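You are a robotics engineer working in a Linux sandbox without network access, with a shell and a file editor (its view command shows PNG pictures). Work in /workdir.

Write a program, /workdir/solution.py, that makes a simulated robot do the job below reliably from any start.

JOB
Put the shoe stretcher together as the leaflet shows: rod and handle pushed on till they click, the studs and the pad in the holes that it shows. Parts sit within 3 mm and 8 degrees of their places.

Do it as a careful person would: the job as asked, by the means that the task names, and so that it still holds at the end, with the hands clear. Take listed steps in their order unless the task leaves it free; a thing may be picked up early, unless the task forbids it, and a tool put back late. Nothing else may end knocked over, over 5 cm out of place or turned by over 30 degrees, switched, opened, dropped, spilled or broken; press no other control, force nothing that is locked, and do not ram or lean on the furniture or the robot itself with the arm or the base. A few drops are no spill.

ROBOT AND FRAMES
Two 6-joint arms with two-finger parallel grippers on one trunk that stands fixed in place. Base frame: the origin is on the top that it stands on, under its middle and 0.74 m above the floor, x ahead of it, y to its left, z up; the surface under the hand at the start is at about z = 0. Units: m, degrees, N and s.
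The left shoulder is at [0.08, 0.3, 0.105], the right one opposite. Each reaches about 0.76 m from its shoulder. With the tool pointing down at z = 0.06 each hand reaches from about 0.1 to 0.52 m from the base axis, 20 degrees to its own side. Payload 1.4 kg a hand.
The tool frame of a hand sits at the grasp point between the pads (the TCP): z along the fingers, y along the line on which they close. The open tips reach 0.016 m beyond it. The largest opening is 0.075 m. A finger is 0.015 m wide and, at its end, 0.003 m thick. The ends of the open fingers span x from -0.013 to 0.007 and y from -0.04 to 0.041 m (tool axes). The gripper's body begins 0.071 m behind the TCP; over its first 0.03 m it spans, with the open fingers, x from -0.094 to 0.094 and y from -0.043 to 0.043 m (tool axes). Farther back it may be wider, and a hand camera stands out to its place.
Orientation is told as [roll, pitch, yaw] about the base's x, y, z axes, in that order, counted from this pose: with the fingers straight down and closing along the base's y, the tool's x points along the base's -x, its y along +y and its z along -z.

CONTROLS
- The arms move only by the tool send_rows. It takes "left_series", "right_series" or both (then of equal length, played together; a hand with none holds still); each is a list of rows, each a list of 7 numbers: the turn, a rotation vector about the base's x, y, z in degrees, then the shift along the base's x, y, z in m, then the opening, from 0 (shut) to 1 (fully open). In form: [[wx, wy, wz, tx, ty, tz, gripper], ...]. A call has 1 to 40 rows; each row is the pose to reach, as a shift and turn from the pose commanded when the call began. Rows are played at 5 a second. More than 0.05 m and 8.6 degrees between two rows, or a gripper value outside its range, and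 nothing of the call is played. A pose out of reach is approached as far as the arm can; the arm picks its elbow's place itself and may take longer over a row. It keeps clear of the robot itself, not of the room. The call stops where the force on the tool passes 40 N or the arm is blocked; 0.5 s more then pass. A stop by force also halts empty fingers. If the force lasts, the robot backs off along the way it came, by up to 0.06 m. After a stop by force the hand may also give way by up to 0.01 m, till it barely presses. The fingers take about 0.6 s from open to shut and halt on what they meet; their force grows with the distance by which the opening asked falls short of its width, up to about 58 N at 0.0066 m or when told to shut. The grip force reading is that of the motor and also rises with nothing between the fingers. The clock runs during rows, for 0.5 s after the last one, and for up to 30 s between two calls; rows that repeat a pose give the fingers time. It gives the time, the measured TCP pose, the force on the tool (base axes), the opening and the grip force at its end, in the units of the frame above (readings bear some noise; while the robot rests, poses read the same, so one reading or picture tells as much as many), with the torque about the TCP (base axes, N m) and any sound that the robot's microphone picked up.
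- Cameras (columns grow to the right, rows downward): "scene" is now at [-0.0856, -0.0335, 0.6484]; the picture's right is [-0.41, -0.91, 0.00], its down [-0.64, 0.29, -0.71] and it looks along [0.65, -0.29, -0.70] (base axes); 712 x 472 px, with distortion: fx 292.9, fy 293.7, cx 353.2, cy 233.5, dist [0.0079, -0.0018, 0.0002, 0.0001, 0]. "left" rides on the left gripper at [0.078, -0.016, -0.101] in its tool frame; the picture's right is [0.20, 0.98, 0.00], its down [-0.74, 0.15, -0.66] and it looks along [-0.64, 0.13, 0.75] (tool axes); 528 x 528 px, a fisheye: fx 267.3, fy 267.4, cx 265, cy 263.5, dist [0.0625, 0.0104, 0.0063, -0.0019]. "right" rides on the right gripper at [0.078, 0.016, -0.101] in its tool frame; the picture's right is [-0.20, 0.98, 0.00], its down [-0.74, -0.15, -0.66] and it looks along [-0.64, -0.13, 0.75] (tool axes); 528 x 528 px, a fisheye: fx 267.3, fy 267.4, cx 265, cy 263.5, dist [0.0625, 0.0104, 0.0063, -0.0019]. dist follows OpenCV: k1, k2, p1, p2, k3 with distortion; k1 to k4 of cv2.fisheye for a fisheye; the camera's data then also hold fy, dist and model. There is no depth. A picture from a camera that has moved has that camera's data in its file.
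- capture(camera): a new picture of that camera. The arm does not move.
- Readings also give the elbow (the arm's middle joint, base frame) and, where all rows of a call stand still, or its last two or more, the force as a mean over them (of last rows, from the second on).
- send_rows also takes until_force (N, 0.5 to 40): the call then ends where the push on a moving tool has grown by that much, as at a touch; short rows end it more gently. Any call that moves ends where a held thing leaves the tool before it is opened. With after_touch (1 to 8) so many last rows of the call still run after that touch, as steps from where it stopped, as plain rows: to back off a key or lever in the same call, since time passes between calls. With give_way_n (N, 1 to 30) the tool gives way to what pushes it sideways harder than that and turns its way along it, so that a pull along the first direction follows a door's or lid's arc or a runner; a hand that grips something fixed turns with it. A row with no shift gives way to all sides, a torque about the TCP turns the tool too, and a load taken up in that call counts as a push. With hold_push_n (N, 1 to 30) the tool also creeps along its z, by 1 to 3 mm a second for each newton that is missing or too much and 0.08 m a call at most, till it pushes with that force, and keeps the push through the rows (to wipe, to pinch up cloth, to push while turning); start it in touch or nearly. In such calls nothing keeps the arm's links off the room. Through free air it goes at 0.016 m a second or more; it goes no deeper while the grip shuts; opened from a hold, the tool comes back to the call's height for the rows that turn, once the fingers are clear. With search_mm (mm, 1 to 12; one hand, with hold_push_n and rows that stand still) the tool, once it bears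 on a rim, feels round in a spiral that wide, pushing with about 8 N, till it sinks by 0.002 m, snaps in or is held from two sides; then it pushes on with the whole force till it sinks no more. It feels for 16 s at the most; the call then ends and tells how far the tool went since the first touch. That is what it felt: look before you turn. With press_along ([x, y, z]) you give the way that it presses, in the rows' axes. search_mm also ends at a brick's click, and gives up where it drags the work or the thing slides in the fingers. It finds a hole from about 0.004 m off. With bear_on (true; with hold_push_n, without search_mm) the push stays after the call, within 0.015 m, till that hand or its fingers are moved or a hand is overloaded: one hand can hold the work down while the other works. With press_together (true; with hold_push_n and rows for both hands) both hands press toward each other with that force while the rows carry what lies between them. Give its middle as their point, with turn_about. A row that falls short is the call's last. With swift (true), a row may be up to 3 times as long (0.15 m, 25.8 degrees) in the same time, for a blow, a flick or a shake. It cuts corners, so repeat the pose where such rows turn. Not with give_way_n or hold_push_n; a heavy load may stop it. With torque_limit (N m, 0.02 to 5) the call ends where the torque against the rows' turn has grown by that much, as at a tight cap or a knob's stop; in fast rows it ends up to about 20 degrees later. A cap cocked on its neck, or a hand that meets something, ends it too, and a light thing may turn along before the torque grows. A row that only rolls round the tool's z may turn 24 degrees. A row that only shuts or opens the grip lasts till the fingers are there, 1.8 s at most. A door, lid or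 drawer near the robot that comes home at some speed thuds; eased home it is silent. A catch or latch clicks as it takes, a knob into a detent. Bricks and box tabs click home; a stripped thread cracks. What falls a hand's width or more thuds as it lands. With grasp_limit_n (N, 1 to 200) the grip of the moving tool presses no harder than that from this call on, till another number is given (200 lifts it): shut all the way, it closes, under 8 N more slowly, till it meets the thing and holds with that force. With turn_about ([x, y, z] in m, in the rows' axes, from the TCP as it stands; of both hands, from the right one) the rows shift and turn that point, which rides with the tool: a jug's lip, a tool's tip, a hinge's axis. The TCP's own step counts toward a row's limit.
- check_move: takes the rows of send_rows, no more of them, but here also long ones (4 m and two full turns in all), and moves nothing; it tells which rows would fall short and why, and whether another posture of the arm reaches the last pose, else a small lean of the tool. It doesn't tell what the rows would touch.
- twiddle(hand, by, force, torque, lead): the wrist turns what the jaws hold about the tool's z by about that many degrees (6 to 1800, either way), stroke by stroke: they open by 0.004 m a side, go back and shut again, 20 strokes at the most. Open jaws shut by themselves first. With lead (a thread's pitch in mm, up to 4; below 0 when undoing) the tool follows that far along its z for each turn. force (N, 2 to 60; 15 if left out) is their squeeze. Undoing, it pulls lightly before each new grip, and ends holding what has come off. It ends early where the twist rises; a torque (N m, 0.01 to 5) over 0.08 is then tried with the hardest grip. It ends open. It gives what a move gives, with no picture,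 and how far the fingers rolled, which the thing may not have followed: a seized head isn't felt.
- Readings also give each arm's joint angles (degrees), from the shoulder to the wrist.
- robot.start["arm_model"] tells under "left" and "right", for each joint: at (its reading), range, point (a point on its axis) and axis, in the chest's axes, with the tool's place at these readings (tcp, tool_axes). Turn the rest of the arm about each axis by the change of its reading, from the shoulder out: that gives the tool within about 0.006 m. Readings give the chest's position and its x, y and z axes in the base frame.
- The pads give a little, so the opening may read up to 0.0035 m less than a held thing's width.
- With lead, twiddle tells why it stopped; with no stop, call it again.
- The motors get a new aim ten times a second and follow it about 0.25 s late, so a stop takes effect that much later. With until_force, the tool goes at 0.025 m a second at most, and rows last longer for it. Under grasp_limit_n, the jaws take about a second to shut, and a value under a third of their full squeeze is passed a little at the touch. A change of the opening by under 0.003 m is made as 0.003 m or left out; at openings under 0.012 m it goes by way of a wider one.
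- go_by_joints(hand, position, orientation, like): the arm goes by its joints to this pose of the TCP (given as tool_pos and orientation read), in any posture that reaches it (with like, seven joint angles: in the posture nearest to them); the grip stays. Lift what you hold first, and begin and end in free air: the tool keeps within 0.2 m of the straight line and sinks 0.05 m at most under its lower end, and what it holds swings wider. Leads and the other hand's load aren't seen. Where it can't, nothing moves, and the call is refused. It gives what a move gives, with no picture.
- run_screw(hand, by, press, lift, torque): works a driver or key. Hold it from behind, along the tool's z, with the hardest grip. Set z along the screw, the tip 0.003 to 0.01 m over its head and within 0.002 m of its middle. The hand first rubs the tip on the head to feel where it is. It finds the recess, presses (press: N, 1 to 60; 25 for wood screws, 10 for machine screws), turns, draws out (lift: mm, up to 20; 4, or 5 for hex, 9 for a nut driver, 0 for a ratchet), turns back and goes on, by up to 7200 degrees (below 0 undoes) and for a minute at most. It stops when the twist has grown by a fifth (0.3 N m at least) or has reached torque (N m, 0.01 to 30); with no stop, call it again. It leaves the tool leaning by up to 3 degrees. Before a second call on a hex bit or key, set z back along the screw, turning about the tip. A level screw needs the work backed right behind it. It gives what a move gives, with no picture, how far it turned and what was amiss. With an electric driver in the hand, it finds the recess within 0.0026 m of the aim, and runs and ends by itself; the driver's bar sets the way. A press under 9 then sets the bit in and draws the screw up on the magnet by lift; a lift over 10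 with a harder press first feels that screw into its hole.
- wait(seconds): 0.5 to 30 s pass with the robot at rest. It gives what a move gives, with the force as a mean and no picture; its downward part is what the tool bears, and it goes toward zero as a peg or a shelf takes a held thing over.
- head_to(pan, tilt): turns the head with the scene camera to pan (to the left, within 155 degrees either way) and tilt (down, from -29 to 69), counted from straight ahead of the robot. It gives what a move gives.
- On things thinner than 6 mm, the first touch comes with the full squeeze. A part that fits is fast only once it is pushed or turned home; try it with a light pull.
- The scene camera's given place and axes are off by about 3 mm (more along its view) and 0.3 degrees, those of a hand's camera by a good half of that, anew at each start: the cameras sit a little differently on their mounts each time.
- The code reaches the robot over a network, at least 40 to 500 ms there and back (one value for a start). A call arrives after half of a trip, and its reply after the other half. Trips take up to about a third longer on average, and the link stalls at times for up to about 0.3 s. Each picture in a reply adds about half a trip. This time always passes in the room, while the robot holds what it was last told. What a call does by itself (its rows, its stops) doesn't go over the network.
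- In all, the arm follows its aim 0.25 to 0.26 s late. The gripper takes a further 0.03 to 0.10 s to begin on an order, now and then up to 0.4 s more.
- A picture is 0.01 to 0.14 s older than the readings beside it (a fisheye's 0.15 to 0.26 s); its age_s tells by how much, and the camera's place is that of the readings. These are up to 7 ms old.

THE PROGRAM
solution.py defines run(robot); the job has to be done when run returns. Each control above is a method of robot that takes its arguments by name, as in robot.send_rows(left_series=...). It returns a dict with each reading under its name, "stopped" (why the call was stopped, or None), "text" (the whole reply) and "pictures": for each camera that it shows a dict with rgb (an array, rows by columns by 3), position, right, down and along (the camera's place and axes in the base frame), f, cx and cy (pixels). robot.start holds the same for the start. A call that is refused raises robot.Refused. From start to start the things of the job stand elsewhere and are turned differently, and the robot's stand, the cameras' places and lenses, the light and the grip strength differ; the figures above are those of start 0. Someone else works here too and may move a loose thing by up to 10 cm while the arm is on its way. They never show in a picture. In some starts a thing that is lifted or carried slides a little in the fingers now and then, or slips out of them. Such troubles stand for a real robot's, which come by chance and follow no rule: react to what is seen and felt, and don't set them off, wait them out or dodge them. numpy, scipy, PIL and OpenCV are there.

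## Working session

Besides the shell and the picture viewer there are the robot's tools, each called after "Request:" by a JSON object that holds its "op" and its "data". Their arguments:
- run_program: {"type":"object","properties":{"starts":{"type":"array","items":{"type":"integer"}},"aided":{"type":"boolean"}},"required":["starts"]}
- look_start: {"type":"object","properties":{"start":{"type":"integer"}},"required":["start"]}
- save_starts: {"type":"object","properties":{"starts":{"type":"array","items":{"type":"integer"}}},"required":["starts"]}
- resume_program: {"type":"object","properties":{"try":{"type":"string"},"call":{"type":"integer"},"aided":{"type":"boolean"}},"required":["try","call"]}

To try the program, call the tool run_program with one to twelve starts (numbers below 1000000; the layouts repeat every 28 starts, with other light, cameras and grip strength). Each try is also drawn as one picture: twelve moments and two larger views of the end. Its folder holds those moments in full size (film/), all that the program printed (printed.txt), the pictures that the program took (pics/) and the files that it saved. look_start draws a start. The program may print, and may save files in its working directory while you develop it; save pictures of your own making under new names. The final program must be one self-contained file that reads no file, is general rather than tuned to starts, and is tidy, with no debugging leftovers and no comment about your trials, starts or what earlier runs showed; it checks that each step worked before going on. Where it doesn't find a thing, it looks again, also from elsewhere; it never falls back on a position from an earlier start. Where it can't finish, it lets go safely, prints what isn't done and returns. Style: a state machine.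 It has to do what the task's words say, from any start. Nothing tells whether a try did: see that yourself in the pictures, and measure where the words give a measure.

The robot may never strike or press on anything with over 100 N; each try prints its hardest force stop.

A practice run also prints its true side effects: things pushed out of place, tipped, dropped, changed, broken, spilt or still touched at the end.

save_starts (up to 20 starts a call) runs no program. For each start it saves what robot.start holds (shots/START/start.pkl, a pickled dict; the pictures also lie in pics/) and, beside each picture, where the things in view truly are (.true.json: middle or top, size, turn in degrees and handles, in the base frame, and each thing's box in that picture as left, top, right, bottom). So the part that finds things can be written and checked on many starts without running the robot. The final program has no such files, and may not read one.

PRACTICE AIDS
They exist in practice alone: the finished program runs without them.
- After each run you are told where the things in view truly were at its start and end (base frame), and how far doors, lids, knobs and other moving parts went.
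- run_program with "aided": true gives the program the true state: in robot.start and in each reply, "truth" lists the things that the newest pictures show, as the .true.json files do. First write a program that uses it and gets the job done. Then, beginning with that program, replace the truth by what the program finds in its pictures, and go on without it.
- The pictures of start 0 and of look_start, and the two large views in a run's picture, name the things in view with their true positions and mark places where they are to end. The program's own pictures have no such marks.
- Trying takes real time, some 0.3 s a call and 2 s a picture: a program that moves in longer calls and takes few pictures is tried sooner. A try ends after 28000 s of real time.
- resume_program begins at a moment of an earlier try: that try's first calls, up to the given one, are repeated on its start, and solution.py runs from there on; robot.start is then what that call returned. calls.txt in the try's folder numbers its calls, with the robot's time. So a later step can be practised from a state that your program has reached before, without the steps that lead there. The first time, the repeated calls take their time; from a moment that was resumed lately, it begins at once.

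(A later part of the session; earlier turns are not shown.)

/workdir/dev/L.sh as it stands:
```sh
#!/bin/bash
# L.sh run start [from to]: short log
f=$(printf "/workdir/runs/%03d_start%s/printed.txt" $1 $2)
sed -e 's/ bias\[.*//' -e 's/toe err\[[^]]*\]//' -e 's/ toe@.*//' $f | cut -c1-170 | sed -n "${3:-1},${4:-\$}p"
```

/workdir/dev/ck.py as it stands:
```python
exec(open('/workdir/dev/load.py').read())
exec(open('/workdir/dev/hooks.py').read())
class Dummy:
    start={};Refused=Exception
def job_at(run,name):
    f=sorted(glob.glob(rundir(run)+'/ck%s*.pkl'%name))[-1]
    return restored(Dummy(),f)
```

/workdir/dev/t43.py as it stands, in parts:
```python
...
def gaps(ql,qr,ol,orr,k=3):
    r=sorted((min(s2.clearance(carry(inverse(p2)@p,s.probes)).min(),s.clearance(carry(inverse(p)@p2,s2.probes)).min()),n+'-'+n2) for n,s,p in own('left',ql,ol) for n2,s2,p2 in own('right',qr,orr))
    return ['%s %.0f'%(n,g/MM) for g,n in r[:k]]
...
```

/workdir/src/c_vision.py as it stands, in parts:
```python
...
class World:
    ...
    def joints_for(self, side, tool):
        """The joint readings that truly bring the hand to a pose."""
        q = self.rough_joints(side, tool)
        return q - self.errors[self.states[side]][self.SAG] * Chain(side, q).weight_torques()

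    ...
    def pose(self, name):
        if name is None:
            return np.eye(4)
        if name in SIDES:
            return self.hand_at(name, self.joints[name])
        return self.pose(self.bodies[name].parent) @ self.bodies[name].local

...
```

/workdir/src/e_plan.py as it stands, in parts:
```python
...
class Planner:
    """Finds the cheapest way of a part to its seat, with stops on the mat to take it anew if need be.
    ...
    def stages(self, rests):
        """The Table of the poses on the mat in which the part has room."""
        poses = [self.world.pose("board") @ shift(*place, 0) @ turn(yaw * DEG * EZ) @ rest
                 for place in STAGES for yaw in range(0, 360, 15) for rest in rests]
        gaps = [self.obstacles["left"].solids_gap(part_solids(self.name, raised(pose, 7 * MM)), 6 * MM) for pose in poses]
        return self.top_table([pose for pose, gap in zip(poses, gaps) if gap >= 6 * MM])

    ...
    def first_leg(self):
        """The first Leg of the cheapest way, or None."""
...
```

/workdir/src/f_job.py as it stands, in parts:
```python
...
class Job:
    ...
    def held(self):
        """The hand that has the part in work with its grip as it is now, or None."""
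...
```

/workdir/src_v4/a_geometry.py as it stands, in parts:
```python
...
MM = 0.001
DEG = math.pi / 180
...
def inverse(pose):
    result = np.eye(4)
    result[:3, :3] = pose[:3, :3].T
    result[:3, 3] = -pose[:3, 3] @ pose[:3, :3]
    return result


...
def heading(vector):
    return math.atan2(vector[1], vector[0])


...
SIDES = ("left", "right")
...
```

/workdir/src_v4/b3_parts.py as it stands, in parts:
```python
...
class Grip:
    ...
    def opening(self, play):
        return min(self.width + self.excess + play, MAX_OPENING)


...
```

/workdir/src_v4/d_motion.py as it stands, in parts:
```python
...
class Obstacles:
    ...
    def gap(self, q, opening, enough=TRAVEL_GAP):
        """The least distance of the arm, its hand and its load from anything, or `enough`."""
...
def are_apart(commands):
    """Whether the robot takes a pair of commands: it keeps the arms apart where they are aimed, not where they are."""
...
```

```bash
cd /workdir; cat > dev/t56.py <<'EOF'
exec(open('/workdir/dev/ck.py').read())
job,st=job_at('27/25','238_PLAN')
w=job.world; held=job.held()
print(held[0], held[1].mounts, (inverse(job.leg.grip.tool)@held[1].tool).round(4), w.opening)
p=Planner(w,'handle',False,held,[])
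leg=p.first_leg()
print(leg, p.stage.costs.shape, np.isfinite(p.stage.costs[:,-1]).sum(), p.stage.checked[:,-1].sum())
T=p.stages(p.part.rests[:1])
idx=np.nonzero(np.isfinite(T.costs[:,-1]))[0]
print(len(idx))
side,grip=held
ob=p.obstacles[side]
for i in idx[:40]:
    rel=inverse(w.pose('board'))@T.poses[i]
    tools=T.sweep(T.poses[i]@grip.tool)
    print(rel[:3,3]/MM, heading(rel[:3,0])/DEG, T.costs[i,-1].round(2), [round(ob.gap(w.joints_for(side,t),grip.opening(0.016),0.01)/MM,1) for t in tools])
EOF
python3 dev/t56.py
```

```text
right True [[ 1. -0.  0.  0.]
 [ 0.  1. -0. -0.]
 [-0.  0.  1.  0.]
 [ 0.  0.  0.  1.]] {'left': 0.0605, 'right': 0.0529}
   plan cost inf
None (190, 201) 0 27
27
[113.7  30.    8.9] 6.524620640541246e-18 1.32 [np.float64(-20.8), np.float64(-17.5), np.float64(2.2)]
[114.3  25.8   8.9] 15.00000000000003 0.82 [np.float64(-7.5), np.float64(-7.5), 10.0]
[115.9  21.8   8.9] 30.000000000000053 0.82 [np.float64(-3.1), 10.0, 10.0]
[118.5  18.5   8.9] 45.000000000000064 0.82 [np.float64(-3.1), np.float64(7.2), 10.0]
[121.8  15.9   8.9] 60.00000000000004 0.82 [np.float64(-3.1), np.float64(7.8), 10.0]
[125.8  14.3   8.9] 75.00000000000004 1.19 [np.float64(-3.1), np.float64(8.1), 10.0]
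[115.9  91.9   8.9] 30.000000000000053 1.81 [np.float64(-18.5), np.float64(-17.6), np.float64(-0.4)]
[118.5  88.5   8.9] 45.000000000000064 1.62 [np.float64(-7.4), np.float64(-7.4), 10.0]
[121.8  85.9   8.9] 60.00000000000004 1.93 [np.float64(-2.2), 10.0, 10.0]
[174.3  15.8   8.9] 15.00000000000003 1.92 [np.float64(-0.4), 10.0, 10.0]
[175.9  11.8   8.9] 30.000000000000053 1.53 [np.float64(-3.1), 10.0, 10.0]
[178.5   8.5   8.9] 45.000000000000064 1.61 [np.float64(-3.1), np.float64(9.7), 10.0]
[181.8   5.9   8.9] 60.00000000000004 2.34 [np.float64(-10.5), np.float64(8.0), 10.0]
[ 54.3 105.8   8.9] 15.00000000000003 1.31 [np.float64(-0.4), np.float64(6.4), np.float64(3.8)]
[ 55.9 101.8   8.9] 30.000000000000053 0.82 [np.float64(-13.7), np.float64(-6.4), np.float64(0.5)]
[58.5 98.5  8.9] 45.000000000000064 0.82 [np.float64(-9.0), np.float64(-3.0), 10.0]
[61.8 95.9  8.9] 60.00000000000004 0.82 [np.float64(-0.4), np.float64(2.0), np.float64(8.3)]
[65.8 94.3  8.9] 75.00000000000004 1.07 [np.float64(-3.1), 10.0, np.float64(3.5)]
[70.  93.7  8.9] 90.0 2.03 [np.float64(-6.9), 10.0, np.float64(3.3)]
[-16.3 110.    8.9] 6.524620640541246e-18 1.27 [np.float64(-10.0), np.float64(-6.4), np.float64(-29.0)]
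[-15.7 105.8   8.9] 15.00000000000003 0.82 [np.float64(-17.6), np.float64(-7.4), np.float64(-15.8)]
[-14.1 101.8   8.9] 30.000000000000053 0.82 [np.float64(-22.1), np.float64(-10.6), np.float64(-8.7)]
[-11.5  98.5   8.9] 45.000000000000064 0.82 [np.float64(-23.4), np.float64(-10.8), np.float64(-8.7)]
[-8.1 95.9  8.9] 60.00000000000004 0.82 [np.float64(-11.6), np.float64(0.8), np.float64(-8.7)]
[-4.2 94.3  8.9] 75.00000000000004 0.82 [np.float64(-6.0), np.float64(9.6), np.float64(-4.2)]
[ 0.  93.7  8.9] 90.0 0.82 [np.float64(-3.1), 10.0, np.float64(6.3)]
[ 4.2 94.3  8.9] 104.99999999999999 1.21 [np.float64(-5.8), np.float64(7.8), np.float64(-4.3)]
```

```bash
cd /workdir; grep -n 'other arm' runs/027_start27/printed.txt | head -3 | cut -c1-400; n=$(grep -n 'other arm' runs/027_start27/printed.txt | head -1 | cut -d: -f1); dev/L.sh 27 27 $((n-22)) $((n+10)); grep -n 'other arm' runs/027_start14/printed.txt | head -3 | cut -c1-300;  n=$(grep -n 'other arm' runs/027_start14/printed.txt | head -1 | cut -d: -f1); dev/L.sh 27 14 $((n-12)) $((n+16)); cat dev/t43.py
```

```text
144:   [172] send_rows !! left hand out of reach, approached as far as the arm can: row 4 (row 4: the arm would meet the other arm; short by 0.011 m and 0.0 degrees)
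147:   [173] send_rows !! left hand out of reach, approached as far as the arm can: row 1 (row 1: the arm would meet the other arm; short by 0.01 m and 0.0 degrees)
150:   [174] send_rows !! left hand out of reach, approached as far as the arm can: row 1 (row 1: the arm would meet the other arm; short by 0.011 m and 0.0 degrees)
      left c 1.0 g 1.2 [20.  0.  2.] tilt 50 q [-32  37  80  64 -49 -92] at [ 83.6 133.6] yaw -120
      left c 0.6 g 0.0 [20.  0.  2.] tilt 10 q [-20  37  73  70  11 103] at [ 83.6 133.6] yaw -120
      left c 0.1 g 0.0 [20.  0.  2.] tilt 10 q [-31  27  88  55  -4 -30] at [-25.1  43.5] yaw 2
MAKE_ROOM heel [call 151, 551 s, clock 344]
TAKE heel [call 151, 551 s, clock 344]
  look 59 [154] l heel 0.90/136 | heel err[-1.7 1.2 -0.1]  miss[-7.4 -3.8 -64.9]
  look 60 [156] l heel 0.95/162 | heel err[-1.7 1.1 -0.1]  miss[0.2 1.2 -34.8]
  look 61 [158] l heel 0.89/114 | heel err[-1.8 1.1 -0.1]  miss[2.7 -0.3 -17.3]
  look 62 [160] l heel 0.88/128 | heel err[-1.8 1.2 -0.1]  miss[-2.3 -0.5 -2.1]
  look 63 [162] l heel 0.89/127 | heel err[-1.8 1.2 -0.1]  miss[0.7 0. 1.2]
  look 64 [165] l heel 0.85/128 | heel err[-2.4 1.5 0.1] 
   closed 51.4 for 52.0
PLAN heel [call 165, 591 s, clock 370]
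   plan cost 4.7
      left c 0.0 g 0.0 [20.  0.  2.] tilt 49 q [-16  51  57  21   6   6] at [294.9  52.3] yaw 159
      left c 0.9 g 0.0 [20.  0.  2.] tilt 50 q [-32  36  82  63 -49 -91] at [ 83.6 133.6] yaw -120
      left c 0.7 g 0.0 [20.  0.  2.] tilt 10 q [-19  36  73  71  12 103] at [ 83.6 133.6] yaw -120
      left c 0.1 g 0.0 [20.  0.  2.] tilt 10 q [-31  27  88  55  -4 -30] at [-24.9  43.4] yaw 2
MAKE_ROOM heel [call 165, 591 s, clock 370]
PUT_DOWN heel [call 165, 591 s, clock 370]
  look 65 [167] l heel 0.79/129 | heel err[-2.4 0. 0.4] 
  look 66 [169] l heel 0.86/132 | heel err[-2.2 0.7 -0.1] 
   [172] send_rows !! left hand out of reach, approached as far as the arm can: row 4 (row 4: the arm would meet the other arm; short by 0.011 m and 0.0 degrees)
  TROUBLE a pose is out of reach
RECOVER heel [call 172, 619 s, clock 388]
   [173] send_rows !! left hand out of reach, approached as far as the arm can: row 1 (row 1: the arm would meet the other arm; short by 0.01 m and 0.0 degrees)
  TROUBLE a pose is out of reach
RECOVER heel [call 173, 620 s, clock 389]
   [174] send_rows !! left hand out of reach, approached as far as the arm can: row 1 (row 1: the arm would meet the other arm; short by 0.011 m and 0.0 degrees)
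  TROUBLE a pose is out of reach
RECOVER heel [call 174, 622 s, clock 390]
   [175] send_rows !! left hand out of reach, approached as far as the arm can: row 1 (row 1: the arm would meet the other arm; short by 0.01 m and 0.0 degrees)
  TROUBLE a pose is out of reach
218:   [236] send_rows !! right hand out of reach, approached as far as the arm can: row 3 (row 3: the arm would meet the other arm; short by 0.02 m and 1.0 degrees)
227:   [237] send_rows !! right hand out of reach, approached as far as the arm can: row 1 (row 1: the arm would meet the other arm; short by 0.013 m and 2.0 degrees)
   exert l 10deg [-6.1  0.  -0. ] F [ 6.1  0.8 -1.7] r 4deg [2.9 0.  0.2] F [-6.2 -1.9  7.9]
   exert l 0deg [4.5 0.7 0. ] F [-1.   1.2 -2.2] r 0deg [-2.6  0.4  1.8] F [-0.9 -0.4 -0.1]
  look 87 [230] l heel 0.96/110 | heel err[1.2 1.8 1.5]  off[-0.1 -0.5 1.6] tilt[-0.3 -0.3]
LET_GO heel [call 230, 911 s, clock 580]
CHECK heel [call 232, 918 s, clock 585]
  look 88 [233] l heel 0.93/111 rod 0.74/19 | heel err[3.8 1. 0.1]  off[1.3 -0.1 0.1] tilt[-0. 0.]
CHOOSE heel [call 233, 919 s, clock 585]
PLAN handle [call 233, 919 s, clock 585]
   plan cost 3.6
      right c 1.4 g 0.5 [25.8  0.   0. ] tilt 40 q [26 56 46 43 21 29] at [223.3 -75. ] yaw 0
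      right c 1.7 g 0.5 [25.8  0.   0. ] tilt 40 q [51 44 67 44 32 50] at [30.7 49.5] yaw 3
MAKE_ROOM handle [call 233, 920 s, clock 585]
   [236] send_rows !! right hand out of reach, approached as far as the arm can: row 3 (row 3: the arm would meet the other arm; short by 0.02 m and 1.0 degrees)
  TROUBLE a pose is out of reach
RECOVER handle [call 236, 930 s, clock 596]
CHOOSE handle [call 236, 930 s, clock 596]
PLAN handle [call 236, 930 s, clock 596]
   plan cost 4.6
      right c 1.4 g 0.5 [25.8  0.   0. ] tilt 40 q [26 56 46 43 21 29] at [223.3 -75. ] yaw 0
      right c 1.7 g 0.5 [25.8  0.   0. ] tilt 40 q [51 44 67 44 32 50] at [30.7 49.5] yaw 3
MAKE_ROOM handle [call 236, 931 s, clock 596]
   [237] send_rows !! right hand out of reach, approached as far as the arm can: row 1 (row 1: the arm would meet the other arm; short by 0.013 m and 2.0 degrees)
  TROUBLE a pose is out of reach
RECOVER handle [call 237, 937 s, clock 601]
CHOOSE handle [call 237, 937 s, clock 601]
PLAN handle [call 237, 937 s, clock 601]
   plan cost 5.6
      right c 1.4 g 0.5 [25.8  0.   0. ] tilt 40 q [26 56 46 43 21 29] at [223.3 -75. ] yaw 0
      right c 1.7 g 0.5 [25.8  0.   0. ] tilt 40 q [51 44 67 44 32 50] at [30.7 49.5] yaw 3
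import sys
exec(open('/workdir/dev/ck.py').read())
def own(side,q,opening):
    ch=Chain(side,q)
    return [(n,s,ch.tool@p) for n,(s,p) in zip(['tip','root','tip','root','palm','neck','cam'],hand_solids(side,opening))]+[('limb%d'%i,s,p) for i,(s,p) in enumerate(arm_solids(ch))][1:]
def gaps(ql,qr,ol,orr,k=3):
    r=sorted((min(s2.clearance(carry(inverse(p2)@p,s.probes)).min(),s.clearance(carry(inverse(p)@p2,s2.probes)).min()),n+'-'+n2) for n,s,p in own('left',ql,ol) for n2,s2,p2 in own('right',qr,orr))
    return ['%s %.0f'%(n,g/MM) for g,n in r[:k]]
if __name__=='__main__':
 for run,ck in (('25/4','090_SEAT'),('25/7','091_SEAT'),('25/20','058_SEAT'),('25/25','051_SEAT'),('25/13','049_SEAT'),('25/1','050_SEAT')):
    job,st=job_at(run,ck);w=job.world;rig=job.rig;side=job.leg.side
    seat=job.seat_pose('rod'); q=w.joints_for(side,job.goal(0))
    lean=lean_for(w,side,q,-seat[:3,0],seat[:3,3])
    f=job.fork
    print(run,'fork pitch %.0f'%(math.atan2(-f[0,2],-f[2,2])/DEG), 'flip',f[1,1]<0,'q',w.joints[job.holder]/DEG, 'grip',job.leg.grip.tool[:3,2])
    for F in (0,6,9,12,15,18,21,24,30):
        c={side:q+rig.bias[side]+F*lean, job.holder: rig.aim[job.holder]+rig.bias[job.holder]+job.holder_lean(F)[job.holder]}
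        print('  ',F,gaps(c['left'],c['right'],w.opening['left'],w.opening['right']))
```

```bash
cd /workdir; cat > dev/t57.py <<'EOF'
__name__='x'
exec(open('/workdir/dev/t43.py').read())
for run,ck in (('27/27','172_RECOVER'),('27/27','175_RECOVER'),('27/14','236_RECOVER'),('27/14','237_RECOVER'),('27/14','233_MAKE')):
    job,st=job_at(run,ck);w=job.world;rig=job.rig
    c=rig.command
    print(run,ck,job.holder,{s:(c[s]/DEG).round(0) for s in SIDES},{s:(w.joints[s]/DEG).round(0) for s in SIDES},{s:(w.pose(s)[:3,3]/MM).round(0) for s in SIDES})
    print('   cmd',gaps(c['left'],c['right'],w.opening['left'],w.opening['right'],4), are_apart(c))
    print('   act',gaps(w.joints['left'],w.joints['right'],w.opening['left'],w.opening['right'],4))
EOF
python3 dev/t57.py; sed -n 1,200p src/a_geometry.py | sed -n 95,196p; cat src/b_shapes.py | sed -n 40,75p; grep -n "def arm_solids" -A14 src/*.py; grep -n "def hand_solids" -A18 src/*.py
```

```text
27/27 172_RECOVER right {'left': array([-36.,  36.,  76.,  71., -49., -96.]), 'right': array([79., 29., 88., 54., 30., 75.])} {'left': array([-35.,  36.,  77.,  71., -49., -95.]), 'right': array([79., 29., 89., 54., 29., 75.])} {'left': array([456., 142.,  62.]), 'right': array([186.,  89.,  30.])}
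   cmd ['limb1-limb2 24', 'limb2-limb2 27', 'limb1-limb3 39', 'limb2-limb3 44'] True
   act ['limb1-limb2 27', 'limb2-limb2 29', 'limb1-limb3 41', 'limb2-limb3 46']
27/27 175_RECOVER right {'left': array([-36.,  36.,  76.,  71., -49., -96.]), 'right': array([79., 29., 88., 54., 30., 75.])} {'left': array([-35.,  36.,  77.,  71., -49., -95.]), 'right': array([79., 29., 89., 54., 29., 75.])} {'left': array([456., 142.,  62.]), 'right': array([186.,  89.,  30.])}
   cmd ['limb1-limb2 24', 'limb2-limb2 27', 'limb1-limb3 39', 'limb2-limb3 44'] True
   act ['limb1-limb2 27', 'limb2-limb2 29', 'limb1-limb3 41', 'limb2-limb3 46']
27/14 236_RECOVER None {'left': array([-35.,  24.,  82.,  64.,  -4., -33.]), 'right': array([79., 23., 75., 78., 27., 87.])} {'left': array([-34.,  25.,  82.,  64.,  -4., -32.]), 'right': array([79., 24., 74., 78., 27., 87.])} {'left': array([372.,  80.,  84.]), 'right': array([169.,  81., 127.])}
   cmd ['limb2-root 34', 'cam-palm 39', 'cam-root 39', 'limb2-limb2 39'] True
   act ['limb2-root 35', 'cam-root 41', 'cam-palm 41', 'limb2-palm 42']
27/14 237_RECOVER None {'left': array([-35.,  24.,  82.,  64.,  -4., -33.]), 'right': array([79., 23., 75., 78., 27., 87.])} {'left': array([-34.,  24.,  82.,  64.,  -4., -32.]), 'right': array([79., 24., 74., 78., 27., 87.])} {'left': array([372.,  80.,  85.]), 'right': array([169.,  81., 127.])}
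   cmd ['limb2-root 34', 'cam-palm 39', 'cam-root 39', 'limb2-limb2 39'] True
   act ['limb2-root 34', 'cam-root 40', 'cam-palm 41', 'limb2-limb2 41']
27/14 233_MAKE right {'left': array([-35.,  24.,  82.,  64.,  -4., -33.]), 'right': array([80., 31., 86., 61., 30., 88.])} {'left': array([-34.,  25.,  82.,  64.,  -4., -32.]), 'right': array([80., 31., 86., 62., 29., 88.])} {'left': array([372.,  81.,  84.]), 'right': array([172.,  94.,  30.])}
   cmd ['cam-root 22', 'limb2-limb2 32', 'cam-root 34', 'limb1-limb2 37'] True
   act ['cam-root 23', 'limb2-limb2 32', 'cam-root 32', 'limb1-limb2 37']
    return np.concatenate([np.broadcast_to(degrees, 3) * DEG, np.broadcast_to(millimetres, 3) * MM])


def heading(vector):
    return math.atan2(vector[1], vector[0])


def angle_between(a, b):
    return math.acos(np.clip(unit(a) @ unit(b), -1, 1))


# ---------------------------------------------------------------- arm kinematics

SIDES = ("left", "right")
SHOULDER = {"left": np.array([0.06, 0.3, 0.105]), "right": np.array([0.06, -0.3, 0.105])}
SHOULDER_OUT, UPPER_ARM, FOREARM, WRIST = 0.02, 0.264, 0.25224, 0.074
ELBOW_STRAIGHT = 13.76 * DEG
TOOL_OFFSET = np.array([0.044, 0, 0.1663])
JOINT_LOW = np.array([-148, -88, 14, -88, -88, -118]) * DEG
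JOINT_HIGH = np.array([148, 118, 175, 88, 88, 118]) * DEG
STIFFNESS = np.array([80.0, 80, 80, 10, 10, 10])  # N m per radian that a joint lies off its aim
FINGERS_DOWN = np.diag([-1.0, 1, -1, 1])
MAX_OPENING = 0.075


class Chain:
    """An arm at given joint angles: a point on each joint's axis, the axes and the tool's pose."""

    def __init__(self, side, q):
        out = np.array([math.cos(q[0]), math.sin(q[0]), 0])
        across = np.array([-out[1], out[0], 0])

        def slope(angle):
            return out * math.sin(angle) + EZ * math.cos(angle)

        pitch = q[1] + q[2] + q[3]
        shoulder = SHOULDER[side] + SHOULDER_OUT * out
        elbow = shoulder + UPPER_ARM * slope(q[1])
        wrist = elbow + FOREARM * slope(q[1] + q[2] - ELBOW_STRAIGHT)
        centre = wrist + WRIST * slope(pitch)
        swing = slope(pitch + math.pi / 2)
        z_axis = slope(pitch) * math.cos(q[4]) - across * math.sin(q[4])
        y_axis = across * math.cos(q[4]) + slope(pitch) * math.sin(q[4])
        cos, sin = math.cos(q[5]), math.sin(q[5])
        self.tool = np.eye(4)
        self.tool[:3, :3] = np.array([swing * cos + y_axis * sin, y_axis * cos - swing * sin, z_axis]).T
        self.tool[:3, 3] = centre + self.tool[:3, :3] @ TOOL_OFFSET
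        self.points = np.array([SHOULDER[side], shoulder, elbow, wrist, centre, centre])
        self.axes = np.array([EZ, across, across, across, swing, z_axis])

    def twists(self):
        return np.vstack([self.axes.T, np.cross(self.points, self.axes).T])

    def torques(self, force, point):
        """The joint torques that exert `force` at `point`."""
        return np.cross(self.axes, point - self.points) @ force

    def weight_torques(self):
        """The torques that the arm's own weight puts on its joints."""
        masses = ((1.5, self.points[1:3].mean(0), 2), (1.0, self.points[2:4].mean(0), 3),
                  (0.9, self.points[4], 4), (0.8, carry(self.tool, [-0.035, 0, -0.1]), 6))
        return sum(self.torques(-9.81 * kg * EZ, at) * (np.arange(6) < n) for kg, at, n in masses)


def solve_joints(side, tools):
    """The joint angles for one tool pose or many, whatever their limits; NaN beyond the arm's length."""
    axes = tools[..., :3, :3]
    x, y, z = np.moveaxis(tools[..., :3, 3] - axes @ TOOL_OFFSET - SHOULDER[side], -1, 0)
    q0 = np.arctan2(y, x)
    cos, sin = np.cos(q0)[..., None], np.sin(q0)[..., None]
    outward, across = cos * axes[..., 0, :] + sin * axes[..., 1, :], cos * axes[..., 1, :] - sin * axes[..., 0, :]
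    pitch = (np.arctan2(outward[..., 2], axes[..., 2, 2]) + 0.5) % (2 * math.pi) - 0.5
    out, up = np.hypot(x, y) - SHOULDER_OUT - WRIST * np.sin(pitch), z - WRIST * np.cos(pitch)
    bend = (out * out + up * up - UPPER_ARM ** 2 - FOREARM ** 2) / (2 * UPPER_ARM * FOREARM)
    bend = np.arccos(np.where(np.abs(bend) <= 1, bend, np.nan))
    q1 = np.arctan2(out, up) - np.arctan2(FOREARM * np.sin(bend), UPPER_ARM + FOREARM * np.cos(bend))
    q2 = bend + ELBOW_STRAIGHT
    return np.stack([q0, q1, q2, pitch - q1 - q2, np.arcsin(np.clip(-across[..., 2], -1, 1)),
                     np.arctan2(across[..., 0], across[..., 1])], axis=-1)


def joint_room(q):
    """How far each joint is from its nearer limit (below 0: beyond it, or out of reach)."""
    return np.nan_to_num(np.minimum(q - JOINT_LOW, JOINT_HIGH - q), nan=-math.pi)


def read_tool(reply, side):
    pose = shift(reply[side + "_tool_pos"])
    pose[:3, :3] = Rotation.from_euler("xyz", reply[side + "_orientation"], degrees=True).as_matrix()
    return pose @ FINGERS_DOWN


def read_joints(reply, side):
    """The joint angles; the tool's pose gives them more finely, except with a stretched elbow."""
    q = np.delete(np.array(reply[side + "_joint angles"], float), 2) * DEG
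    q[4] -= math.pi / 2
    if side == "left":
        q[[0, 4, 5]] *= -1
    fine = solve_joints(side, read_tool(reply, side))
    return fine if np.abs(fine - q).max() < 1.0 * DEG else q


        entering = closing <= -1e-12
        return np.where(entering, distance, -np.inf).max(1), np.where(entering, np.inf, distance).min(1)

    def outline(self, eye, spacing):
        """Points on the outline as seen from `eye`, `spacing` radians apart, and their outward normals."""
        facing = self.planes[:, :3] @ eye + self.planes[:, 3] > 0
        ends = self.edge_ends[facing[self.edge_planes[:, 0]] != facing[self.edge_planes[:, 1]]] - eye
        if len(ends) == 0:
            return np.zeros((0, 3)), np.zeros((0, 3))
        normals = np.cross(ends[:, 0], ends[:, 1])
        angles = np.arctan2(np.linalg.norm(normals, axis=1), np.einsum("ij,ij->i", ends[:, 0], ends[:, 1]))
        normals = unit(normals) * -np.sign(normals @ (self.centre - eye))[:, None]
        passed = np.cumsum(angles)
        marks = np.arange(spacing / 2, passed[-1], spacing)
        edge = np.searchsorted(passed, marks)
        left = passed[edge] - marks
        weights = np.column_stack([np.sin(left), np.sin(angles[edge] - left)]) / np.linalg.norm(ends[edge], axis=2)
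        weights /= weights.sum(1, keepdims=True)
        return eye + np.einsum("ij,ijk->ik", weights, ends[edge]), normals[edge]


def box(xs, ys, zs):
    return np.array(list(itertools.product(xs, ys, zs)), float)


def lathe(profile, sides=32):
    """Corners of a body turned about x, from (x, radius) pairs."""
    angles = np.arange(sides) * 2 * math.pi / sides
    return np.array([[x, radius * math.cos(a), radius * math.sin(a)] for x, radius in profile for a in angles])


def disc(centre, normal, radius, colour, **options):
    corners = lathe([(0, radius), (0.02, radius)], 20)
    return Solid(carry(frame(normal, np.cross(normal, EY), centre), corners), colour, opaque=False, **options)


src/b2_parts.py:111:def arm_solids(chain):
src/b2_parts.py-112-    points = [chain.points[0] * [1, 1, 0], *chain.points[1:5]]
src/b2_parts.py-113-    return [(solid, frame(unit(b - a), chain.axes[1], a)) for solid, a, b in zip(LIMBS, points, points[1:])]
src/b2_parts.py:105:def hand_solids(side, opening):
src/b2_parts.py-106-    """The gripper's solids with their poses in the tool's frame."""
src/b2_parts.py-107-    result = [(solid, shift(0, sign * opening / 2, 0)) for sign in (1, -1) for solid in FINGERS[sign]]
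src/b2_parts.py-108-    return result + [(PALM, np.eye(4)), (NECK, np.eye(4)), (CAMERA_BLOCK, HAND_CAMERA[side])]
src/b2_parts.py-109-
src/b2_parts.py-110-
src/b2_parts.py-111-def arm_solids(chain):
src/b2_parts.py-112-    points = [chain.points[0] * [1, 1, 0], *chain.points[1:5]]
src/b2_parts.py-113-    return [(solid, frame(unit(b - a), chain.axes[1], a)) for solid, a, b in zip(LIMBS, points, points[1:])]
```

```bash
cd /workdir; grep -n "class Match" -A32 src/c_vision.py; cat src/c2_search.py; grep -n "def placed_solids" -A16 src/c_vision.py
```

```text
147:class Match:
148-    """How a thing's outline agrees with a picture: points on an edge, points that tell anything, all points."""
149-
150-    def __init__(self, agreed=0, telling=0, shown=0):
151-        self.agreed, self.telling, self.shown = agreed, telling, shown
152-        self.share = agreed / max(telling, 0.5 * shown, 1)
153-
154-    def __add__(self, other):
155-        return Match(self.agreed + other.agreed, self.telling + other.telling, self.shown + other.shown)
156-
157-    def confirms(self):
158-        return self.agreed >= 12 and self.share >= 0.6
159-
160-    def refutes(self, least=15):
161-        return self.telling >= least and self.agreed < 0.4 * self.telling
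162-
163-
164-class World:
165-    """A Kalman filter over the places of all things and over the errors of arms and cameras.
166-
167-    An arm's errors are its joints' offsets, their sag under the arm's weight, a shift of its foot,
168-    a slack that fades as it moves, and its camera's seat. Pictures correct everything together, by
169-    matching the outlines of the things' models to colour edges.
170-    """
171-
172-    ARM_SPREAD = np.concatenate([
173-        np.array([1.5, 1.5, 1.5, 3, 3, 3]) * DEG, np.array([0, 0.6, 0.6, 6, 6, 0]) * 1e-3, [5 * MM] * 3,
174-        [0.25 * DEG] * 3, [0.8 * MM] * 3, [0.2 * DEG] * 3, [1.3 * MM, 1.3 * MM, 2.5 * MM]])
175-    OFFSET, SAG, FOOT, SLACK, SEAT = slice(0, 6), slice(6, 12), slice(12, 15), slice(15, 21), slice(21, 27)
176-    USUAL_SAG = np.array([0, 1, 1, 10, 10, 0]) * 1e-3
177-    SCENE_SPREAD = np.array([0.3 * DEG] * 3 + [3 * MM, 3 * MM, 5 * MM])
178-
179-    def __init__(self, start):


# ---------------------------------------------------------------- searching a picture

def grid(centre, radius, step):
    """Level places within a radius of a centre."""
    line = np.arange(-math.floor(radius / step), math.floor(radius / step) + 1) * step
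    offsets = box(line, line, (0,))
    return centre + offsets[np.linalg.norm(offsets, axis=1) <= radius]


def open_view(world, picture, names):
    """1 where the picture may show the named things, 0 where the robot or another known thing is."""
    result = np.ones(picture.raw.shape[:2], np.uint8)
    to_camera = inverse(world.camera_pose(picture))
    for owner, solid, pose in world.placed_solids(picture.camera):
        if owner not in (*names, "board", "rack") and solid.opaque:
            points = carry(to_camera @ pose, solid.outline(inverse(to_camera @ pose)[:3, 3], 0.01)[0])
            points = points[points[:, 2] > 0.2 * np.linalg.norm(points, axis=1)]
            if len(points) > 2:
                cv2.fillConvexPoly(result, cv2.convexHull(np.round(picture.pixels(points)).astype(np.int32)), 0)
    pixels = np.stack(np.meshgrid(*map(np.arange, picture.size)), -1)
    return (result * picture.shows(pixels, border=0)).astype(np.float32)


def score_poses(world, picture, free, name, attitudes, places, blur):
    """Tries a thing in each attitude (rows) at each place (columns).

    The score is the length of outline, in pixels, that has the thing's colour inside and not outside.
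    `blur` (m) is how far from the outline the colours are looked at.
    """
    camera = world.camera_pose(picture)
    to_camera, middle = inverse(camera), places.mean(0)
    colours = {solid.colour for solid in SHAPES[name]} - {None, "hole"}
    masks = {colour: (picture.mask(colour) - 0.5) * free for colour in colours}
    result = np.zeros((len(attitudes), len(places)))
    for attitude, scores in zip(attitudes, result):
        own = [(name, *entry) for entry in part_solids(name, shift(middle) @ attitude)]
        for _, solid, pose in own:
            if solid.colour in masks and solid.samples:
                spacing = max(solid.radius / 6, 1.5 * MM) / np.linalg.norm(middle - camera[:3, 3])
                points, normals = solid.outline(carry(inverse(pose), camera[:3, 3]), spacing)
                points, normals = carry(pose, points), normals @ pose[:3, :3].T
                shown = ~world.hidden(points, camera[:3, 3], own, name, solid)
                for side in (-1, 1) if shown.any() else ():
                    probes = (points + side * min(blur, solid.thickness / 2) * normals)[shown]
                    pixels = picture.pixels(carry(to_camera, probes + (places - middle)[:, None]))
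                    values = sample(masks[solid.colour], pixels) * picture.shows(pixels, border=0)
                    scores -= side * spacing * picture.focal[0] * values.sum(1)
    return result


def find_board(world, picture):
    """The board's rough pose, from a view of the top from above: the greenest area is the mat."""
    step = 0.006
    xs, ys = np.arange(-0.2, 1.0, step), np.arange(-0.9, 0.9, step)
    places = box(xs, ys, (MAT_HEIGHT,)).reshape(len(xs), len(ys), 3)
    pixels = picture.pixels(carry(inverse(world.camera_pose(picture)), places))
    free = sample(open_view(world, picture, ()), pixels) > 0.9
    colours = sample(cv2.medianBlur(picture.raw, 5), pixels)
    green = np.log((colours[..., 1] + 4) / (colours[..., 0] + 4))
    greenest = free & (green >= np.percentile(green[free], 97.5))
    picture.balance(np.median(colours[greenest], axis=0))
    mat = ((sample(picture.mask("mat"), pixels) - 0.5) * free).astype(np.float32)
    offsets = box(*[np.arange(-60, 61) * step] * 2, (0,)).reshape(121, 121, 3)
    best = (0, None)
    for yaw in np.arange(0, 360, 3) * DEG:
        u, v, _ = np.moveaxis(offsets @ turn(yaw * EZ)[:3, :3], -1, 0)
        template = 2.0 * ((abs(u) < 0.29) & (v > -0.03) & (v < 0.157)) - ((abs(u) < 0.32) & (abs(v) < 0.18))
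        template -= 2.0 * (np.hypot((u + 0.144) / 0.076, (v - 0.04) / 0.039) < 1)
        scores = cv2.filter2D(mat, -1, template.astype(np.float32), borderType=cv2.BORDER_CONSTANT) * step ** 2
        if scores.max() > best[0]:
            best = (scores.max(), shift(places.reshape(-1, 3)[scores.argmax()]) @ turn(yaw * EZ))
    return best[1] if best[0] > 0.04 else None


def floor_under(world, point):
    """The point straight below on the rack, the mat or the table."""
    for name, solid in (("rack", SHAPES["rack"][0]), ("board", SHAPES["board"][1])):
        if (np.abs(carry(inverse(world.pose(name)), point)) <= solid.corners.max(0))[:2].all():
            return np.array([*point[:2], MAT_HEIGHT + RACK_HEIGHT * (name == "rack")])
    return point * [1, 1, 0]


def likely_places(world, picture, free, solid, count):
    """(strength, place) of the patches on and round the board that look most like a solid's colour and size."""
    step, size = 0.003, np.ptp(solid.corners, axis=0).prod() ** (1 / 3)
    us, vs = np.arange(-0.45, 0.45, step), np.arange(-0.33, 0.3, step)
    places = carry(world.pose("board"), box(us, vs, (size / 2,))).reshape(len(us), len(vs), 3)
    pixels = picture.pixels(carry(inverse(world.camera_pose(picture)), places))
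    seen = sample(free, pixels) * picture.shows(pixels)
    colour = sample(picture.mask(solid.colour), pixels) * seen

    def mean(spread):
        values, weights = (cv2.GaussianBlur(image, (0, 0), spread / step) for image in (colour, seen))
        return values / np.maximum(weights, 0.5)

    contrast = mean(size / 3) - mean(size)
    peaks = (contrast >= cv2.dilate(contrast, np.ones((int(2 * size / step),) * 2))) & (contrast > 0.08)
    order = np.argsort(-contrast[peaks])[:count]
    return [(strength, floor_under(world, place)) for strength, place in zip(contrast[peaks][order], places[peaks][order])]
358:    def placed_solids(self, camera=None):
359-        """(owner, solid, pose) of all that is known; of the robot, all that this camera can see."""
360-        result = []
361-        for body in self.known():
362-            result += [(body.name, *entry) for entry in part_solids(body.name, self.pose(body.name))]
363-        for side in SIDES:
364-            hand = self.pose(side)
365-            result += [(side, solid, hand @ pose) for solid, pose in hand_solids(side, self.opening[side])
366-                       if side != camera or solid is not CAMERA_BLOCK]
367-            if side != camera:
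368-                result += [(side + " arm", solid, pose)
369-                           for solid, pose in arm_solids(self.true_chain(side, self.joints[side]))]
370-        return result
371-
372-    @staticmethod
373-    def hidden(points, eye, solids, owner=None, own_solid=None):
374-        """Which points have something in front of them, or a like-coloured part of their body behind."""
```

```bash
cd /workdir; n=$(grep -n 'TAKE heel' runs/027_start20/printed.txt | head -1 | cut -d: -f1); dev/L.sh 27 20 $((n-12)) $((n+125)) | cut -c1-150
```

```text
CHECK spacer [call 146, 551 s, clock 332]
  look 58 [147] l spacer 0.88/50 | spacer err[8. 0.3 -0. ]  off[0.7 -0. -0. ] tilt[-0. -0.]
CHOOSE spacer [call 147, 552 s, clock 332]
PLAN heel [call 147, 552 s, clock 332]
   plan cost 15.7
      left c 1.3 g 1.7 [27.2  0.  11. ] tilt 50 q [-12  56  56  21   0  -1] at [277.9  89.2] yaw 78
      left c 0.8 g 1.7 [27.2  0.  11. ] tilt 40 q [ -10   54   61   61   39 -104] at [157.3  29. ] yaw 180
      right c 1.6 g 3.0 [24.  0. 12.] tilt 40 q [ 27  48  71  29 -23 115] at [157.3  29. ] yaw 180
      right c 1.0 g 3.0 [24.  0. 12.] tilt 55 q [ 44  46  71  12 -17 -15] at [ 50.7 129.3] yaw -45
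      left c 0.1 g 0.0 [20.  0.  2.] tilt 20 q [-17  30  84  51   9  26] at [ 50.7 129.3] yaw -45
      left c 0.1 g 0.0 [20.  0.  2.] tilt 20 q [-33  23  95  48 -11 -33] at [-27.5  39.6] yaw 1
MAKE_ROOM heel [call 147, 554 s, clock 332]
TAKE heel [call 147, 554 s, clock 332]
  look 59 [150] l heel 0.75/142 | heel err[8.1 0.4 -0.3]  miss[-1.8 -3.8 -61.1]
  look 60 [152] l heel 0.65/88 | heel err[8.2 0.5 -0.3]  miss[-0.9 -1.2 -35.3]
  look 61 [154] l heel 0.66/86 | heel err[8.3 0.6 -0.3]  miss[-1.5 0.3 -18.8]
  look 62 [156] l heel 0.70/91 | heel err[8.4 0.5 -0.4]  miss[-0.7 0.9 -1.5]
  look 63 [158] l heel 0.68/87 | heel err[8.4 0.5 -0.4]  miss[-1.1 0.4 -0.8]
  look 64 [161] l heel 0.96/54 | heel err[9.1 0.6 -1. ] 
   closed 54.3 for 54.5
PLAN heel [call 161, 585 s, clock 360]
   plan cost 12.7
      left c 0.0 g 0.0 [27.2  0.  11. ] tilt 48 q [-12  56  51  27   0  -1] at [274.7  91.6] yaw 78
      left c 0.8 g 0.0 [27.2  0.  11. ] tilt 40 q [ -10   54   60   61   39 -103] at [157.2  29. ] yaw 180
      right c 1.6 g 3.0 [24.  0. 12.] tilt 40 q [ 27  49  71  29 -23 115] at [157.2  29. ] yaw 180
      right c 1.0 g 3.0 [24.  0. 12.] tilt 55 q [ 44  46  71  12 -17 -15] at [ 50.7 129.3] yaw -45
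      left c 0.1 g 0.0 [20.  0.  2.] tilt 20 q [-17  30  84  51   9  26] at [ 50.7 129.3] yaw -45
      left c 0.1 g 0.0 [20.  0.  2.] tilt 20 q [-33  23  94  49 -11 -33] at [-27.6  39.6] yaw 1
MAKE_ROOM heel [call 161, 587 s, clock 360]
PUT_DOWN heel [call 161, 587 s, clock 360]
  look 65 [164] l heel 1.00/70 | heel err[7.7 0. -0.3] 
  look 66 [166] l heel 1.00/70 | heel err[7.8 -0.3 -0.7] 
  look 67 [170] l board 0.74/145 heel 0.74/81 | heel err[7.3 -0.1 0.7]  miss[-1.6 2.9 -53.3]
CHOOSE heel [call 170, 626 s, clock 380]
PLAN heel [call 170, 626 s, clock 380]
   plan cost 8.9
      right c 1.6 g 3.0 [24.  0. 12.] tilt 39 q [ 28  50  68  32 -23 116] at [159.5  30.6] yaw 180
      right c 1.0 g 3.0 [24.  0. 12.] tilt 55 q [ 44  46  71  12 -17 -15] at [ 50.7 129.3] yaw -45
      left c 0.1 g 0.0 [20.  0.  2.] tilt 20 q [-17  30  84  51   9  26] at [ 50.7 129.3] yaw -45
      left c 0.1 g 0.0 [20.  0.  2.] tilt 20 q [-33  23  95  48 -11 -33] at [-28.   39.2] yaw 1
MAKE_ROOM heel [call 170, 628 s, clock 380]
TAKE heel [call 175, 640 s, clock 399]
  look 68 [179] r heel 0.83/135 | heel err[7.4 -0.5 0.3]  miss[6.5 6.8 -66.6]
  look 69 [181] r heel 0.76/93 | heel err[7.4 -0.3 0.2]  miss[-3.1 1. -36. ]
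  look 70 [183] r heel 0.73/103 | heel err[7.4 -0.4 0.3]  miss[0.6 -1. -16.4]
  look 71 [185] r heel 0.74/111 | heel err[7.3 -0.3 0.3]  miss[0.3 3.4 -3.1]
  look 72 [187] r heel 0.74/111 | heel err[7.3 -0.3 0.2]  miss[1.4 1.8 -2.4]
  look 73 [189] r heel 0.75/110 | heel err[7.3 -0.4 0.2]  miss[1.6 2.1 -2.6]
  look 74 [191] r heel 0.74/111 | heel err[7.3 -0.4 0.2]  miss[2.8 1.7 -1.6]
  look 75 [193] r heel 0.77/111 | heel err[7.3 -0.4 0.2]  miss[3. 1.5 -2.2]
   followed heel [-3.3 -0.7 -3.2  3.1  1.5 -4.2]
  look 76 [196] r heel 0.85/87 | heel err[7.2 -0.4 -1.7] 
   closed 54.0 for 52.0
PLAN heel [call 196, 690 s, clock 440]
   plan cost 8.9
      right c 0.0 g 0.0 [24.  0. 12.] tilt 38 q [ 27  49  68  34 -24 116] at [153.6  26.9] yaw -179
      right c 1.0 g 0.0 [24.  0. 12.] tilt 54 q [ 44  45  70  28 -39 -38] at [-27.2 110. ] yaw 0
      left c 0.0 g 0.0 [20.  0.  2.] tilt 10 q [-21  24  92  57  -4 -22] at [-27.2 110. ] yaw 0
      left c 0.0 g 0.0 [20.  0.  2.] tilt 10 q [-21  25  91  63 -10 -66] at [-19.3  90.7] yaw 45
      right c 0.5 g 0.0 [20.  0.  2.] tilt 40 q [54 43 70 30  5  4] at [-19.3  90.7] yaw 45
      right c 1.4 g 0.0 [20.  0.  2.] tilt 40 q [56 40 72 44 32 45] at [-27.6  38.8] yaw 1
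MAKE_ROOM heel [call 196, 692 s, clock 440]
PUT_DOWN heel [call 196, 692 s, clock 440]
  look 77 [199] r heel 0.71/86 rod 0.74/92 | heel err[9.3 1.4 -0.3] 
  look 78 [201] r heel 0.69/52 | heel err[8.7 1.4 0.7] 
  look 79 [205] r toe 0.71/59 heel 0.70/61 | heel err[9.3 2.3 0. ]  miss[1.5 2.3 -54.8]
CHOOSE heel [call 205, 720 s, clock 462]
PLAN heel [call 205, 720 s, clock 462]
   plan cost 0.3
      left c 0.1 g 0.0 [20.  0.  2.] tilt 20 q [-23  16 104  44  -8 -23] at [-27.3 110.6] yaw 1
      left c 0.1 g 0.0 [20.  0.  2.] tilt 20 q [-33  23  95  48 -11 -32] at [-27.6  38.8] yaw 1
MAKE_ROOM heel [call 205, 720 s, clock 462]
  look 80 [209] r heel 0.86/44 | heel err[8.4 -0.5 -0.2]  miss[113.5 376.8 -240. ]
  look 81 [211] r heel 0.88/34 handle 0.64/22 | heel err[8.3 -0.4 -0.3]  miss[110.2 378.2 -239.4]
  look 82 [213] r heel 0.86/29 handle 0.70/20 | heel err[8.3 -0.4 -0.4]  miss[109.8 378.7 -238.8]
  look 83 [215] r heel 0.88/26 handle 0.58/19 | heel err[8.3 -0.3 -0.5]  miss[110.6 378.3 -238.9]
  look 84 [218] r handle 0.74/19 | heel err[8.3 -0.2 -0.5]  miss[110.5 378.2 -239.1]
TAKE heel [call 218, 742 s, clock 492]
  look 85 [223] l heel 0.65/117 | heel err[8.3 -0.4 -0.4]  miss[-7.8 -2.7 -69.1]
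  look 86 [225] l heel 0.75/136 | heel err[8.3 -0.3 -0.1]  miss[-2.5 -0.8 -37.8]
  look 87 [227] l heel 0.88/145 | heel err[8.1 -0.4 0. ]  miss[-0.6 0.5 -17.4]
  look 88 [229] l heel 0.95/100 | heel err[8.1 -0.4 -0. ]  miss[-0.2 -0.9 -0.6]
  look 89 [232] l heel 0.97/106 | heel err[7.4 -0.2 0.4] 
   closed 51.3 for 52.0
LINE_UP heel [call 232, 765 s, clock 522]
  look 90 [234] l heel 0.97/107 | heel err[7.8 0.1 -0.1]  off[89. 1.8 16.9] tilt[-0.1 0.1]
   exert r 3deg [-4.1 -2.4 -4.2] F [-0.  -1.4  7.8]
  look 91 [237] l heel 0.96/103 handle 0.73/11 | heel err[7.4 -0.8 0.6]  off[88. 0.6 2.8] tilt[-0.1 -0.3]
  look 92 [239] l heel 0.98/98 | heel err[6.7 -0.6 0.3]  off[83.4 -1.5 2.3] tilt[-0.2 0.1]
  look 93 [241] l heel 0.98/97 | heel err[7.7 0.2 0.5]  off[82.1 -0.8 2.6] tilt[-0.4 -0.2]
  look 94 [243] l heel 0.98/97 | heel err[8.1 0.1 0.4]  off[81.2 -0.1 2.6] tilt[-0.1 -0.4]
  look 95 [245] l heel 0.98/97 | heel err[7.5 -0.1 0.4]  off[81.8 0.7 2.4] tilt[-0.1 -0.2]
ENGAGE heel [call 245, 804 s, clock 547]
  look 96 [247] l heel 0.98/96 rod 0.68/106 | heel err[7. 0. 0.9]  off[67.1 -0.6 1.4] tilt[-0.4 0.9]
SEAT heel [call 247, 815 s, clock 552]
  look 97 [249] l heel 1.00/93 rod 0.40/57 spacer 0.67/46 | heel err[7.3 0.2 0.4]  off[39.9 -0.2 0.8] tilt[0.3 1.3]
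  look 98 [251] l heel 0.97/125 spacer 0.73/22 | heel err[7.3 0.1 -0. ]  off[11.6 -0.6 0.9] tilt[0.1 2.3]
   exert l 10deg [-15.6   2.6  -0.5] F [ 6.7  0.  -0. ] r 3deg [ 2.1  0.7 -0. ] F [-6.2 -1.9  6.6]
   exert l 0deg [ 5.2 -0.6  0.6] F [-0.9  1.3 -1.4] r 0deg [-0.9 -0.2  1.4] F [0.7 2.7 0.1]
  look 99 [254] l heel 0.88/105 | heel err[7.2 -0. 0.3]  off[1.1 -0.2 1.8] tilt[-0.6 1. ]
LET_GO heel [call 254, 854 s, clock 569]
CHECK heel [call 256, 861 s, clock 574]
  look 100 [257] l heel 0.78/111 | heel err[10.1 0.1 -0.9]  off[4.5 -0.2 0.1] tilt[-0. 0.1]
  TROUBLE the heel has not gone home
RECOVER heel [call 257, 862 s, clock 574]
CHOOSE heel [call 258, 865 s, clock 576]
PLAN heel [call 258, 865 s, clock 576]
   plan cost 1.3
      left c 0.1 g 0.0 [20.  0.  2.] tilt 20 q [-33  22  96  48 -12 -34] at [-31.7  40.3] yaw 2
      left c 0.1 g 0.0 [20.  0.  2.] tilt 20 q [-33  22  96  48 -12 -34] at [-31.7  40.3] yaw 2
MAKE_ROOM heel [call 258, 865 s, clock 576]
TAKE heel [call 258, 865 s, clock 576]
  look 101 [261] l heel 0.83/102 | heel err[10.1 0.3 -0.9]  off[4.5 -0.1 0.1] tilt[-0. 0.]
  look 102 [263] l heel 0.69/110 | heel err[10. 0.4 -0.8]  off[4.3 -0.1 0.2] tilt[-0. 0.1]
  look 103 [265] l heel 0.68/60 | heel err[9.8 0.3 -0.7]  off[4.1 -0.1 0.3] tilt[-0. 0.1]
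  look 104 [267] l heel 0.68/63 | heel err[9.6 0.3 -0.6]  off[3.9 -0.1 0.3] tilt[0. 0.2]
   closed 51.3 for 52.0
SEAT heel [call 268, 895 s, clock 594]
   exert r 3deg [-1.8 -0.6 -1.8] F [-0.5  0.2 10. ]
  look 105 [271] l heel 0.89/100 | heel err[9. 0. -0.2]  off[1.5 -0.4 0.5] tilt[0.5 0.6]
   exert l 10deg [-5.7  2.  -0.7] F [ 9.1 -1.7  1.1] r 3deg [0.2 0.1 0.3] F [-6.5  0.2  6.6]
   exert l 0deg [ 4.3 -0.5  1.1] F [-2.8  3.7 -1. ] r 0deg [-1.   0.   0.6] F [-1.1 -1.5 -0.5]
  look 106 [274] l heel 0.90/100 | heel err[9.2 -0.2 -0.8]  off[1. -0.4 1.1] tilt[0.2 0.3]
LET_GO heel [call 274, 915 s, clock 604]
CHECK heel [call 276, 921 s, clock 608]
  look 107 [277] l heel 0.80/108 | heel err[10.6 -0.2 -0.9]  off[2.7 -0.1 0.1] tilt[-0. 0.1]
  TROUBLE the heel has not gone home
RECOVER heel [call 277, 922 s, clock 608]
CHOOSE heel [call 278, 925 s, clock 610]
PLAN heel [call 278, 925 s, clock 610]
   plan cost 2.0
      left c 0.5 g 0.2 [30.  0.  2.] tilt 40 q [-38  11 116  22 -25 -33] at [-33.4  40.9] yaw 2
      left c 0.5 g 0.2 [30.  0.  2.] tilt 40 q [-38  11 116  22 -25 -33] at [-33.4  40.9] yaw 2
MAKE_ROOM heel [call 278, 925 s, clock 610]
TAKE heel [call 278, 925 s, clock 610]
  look 108 [281] l heel 0.81/97 handle 0.74/23 | heel err[10.4 -0.2 -0.8]  off[2.7 -0. 0.1] tilt[0. 0.]
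  look 109 [283] l heel 0.82/100 | heel err[9.2 -0.1 -0.6]  off[2.4 -0. 0.3] tilt[0.1 0.1]
  look 110 [285] l heel 0.82/97 | heel err[9. -0.1 -0.5]  off[2.1 -0.1 0.4] tilt[0.1 0.1]
```

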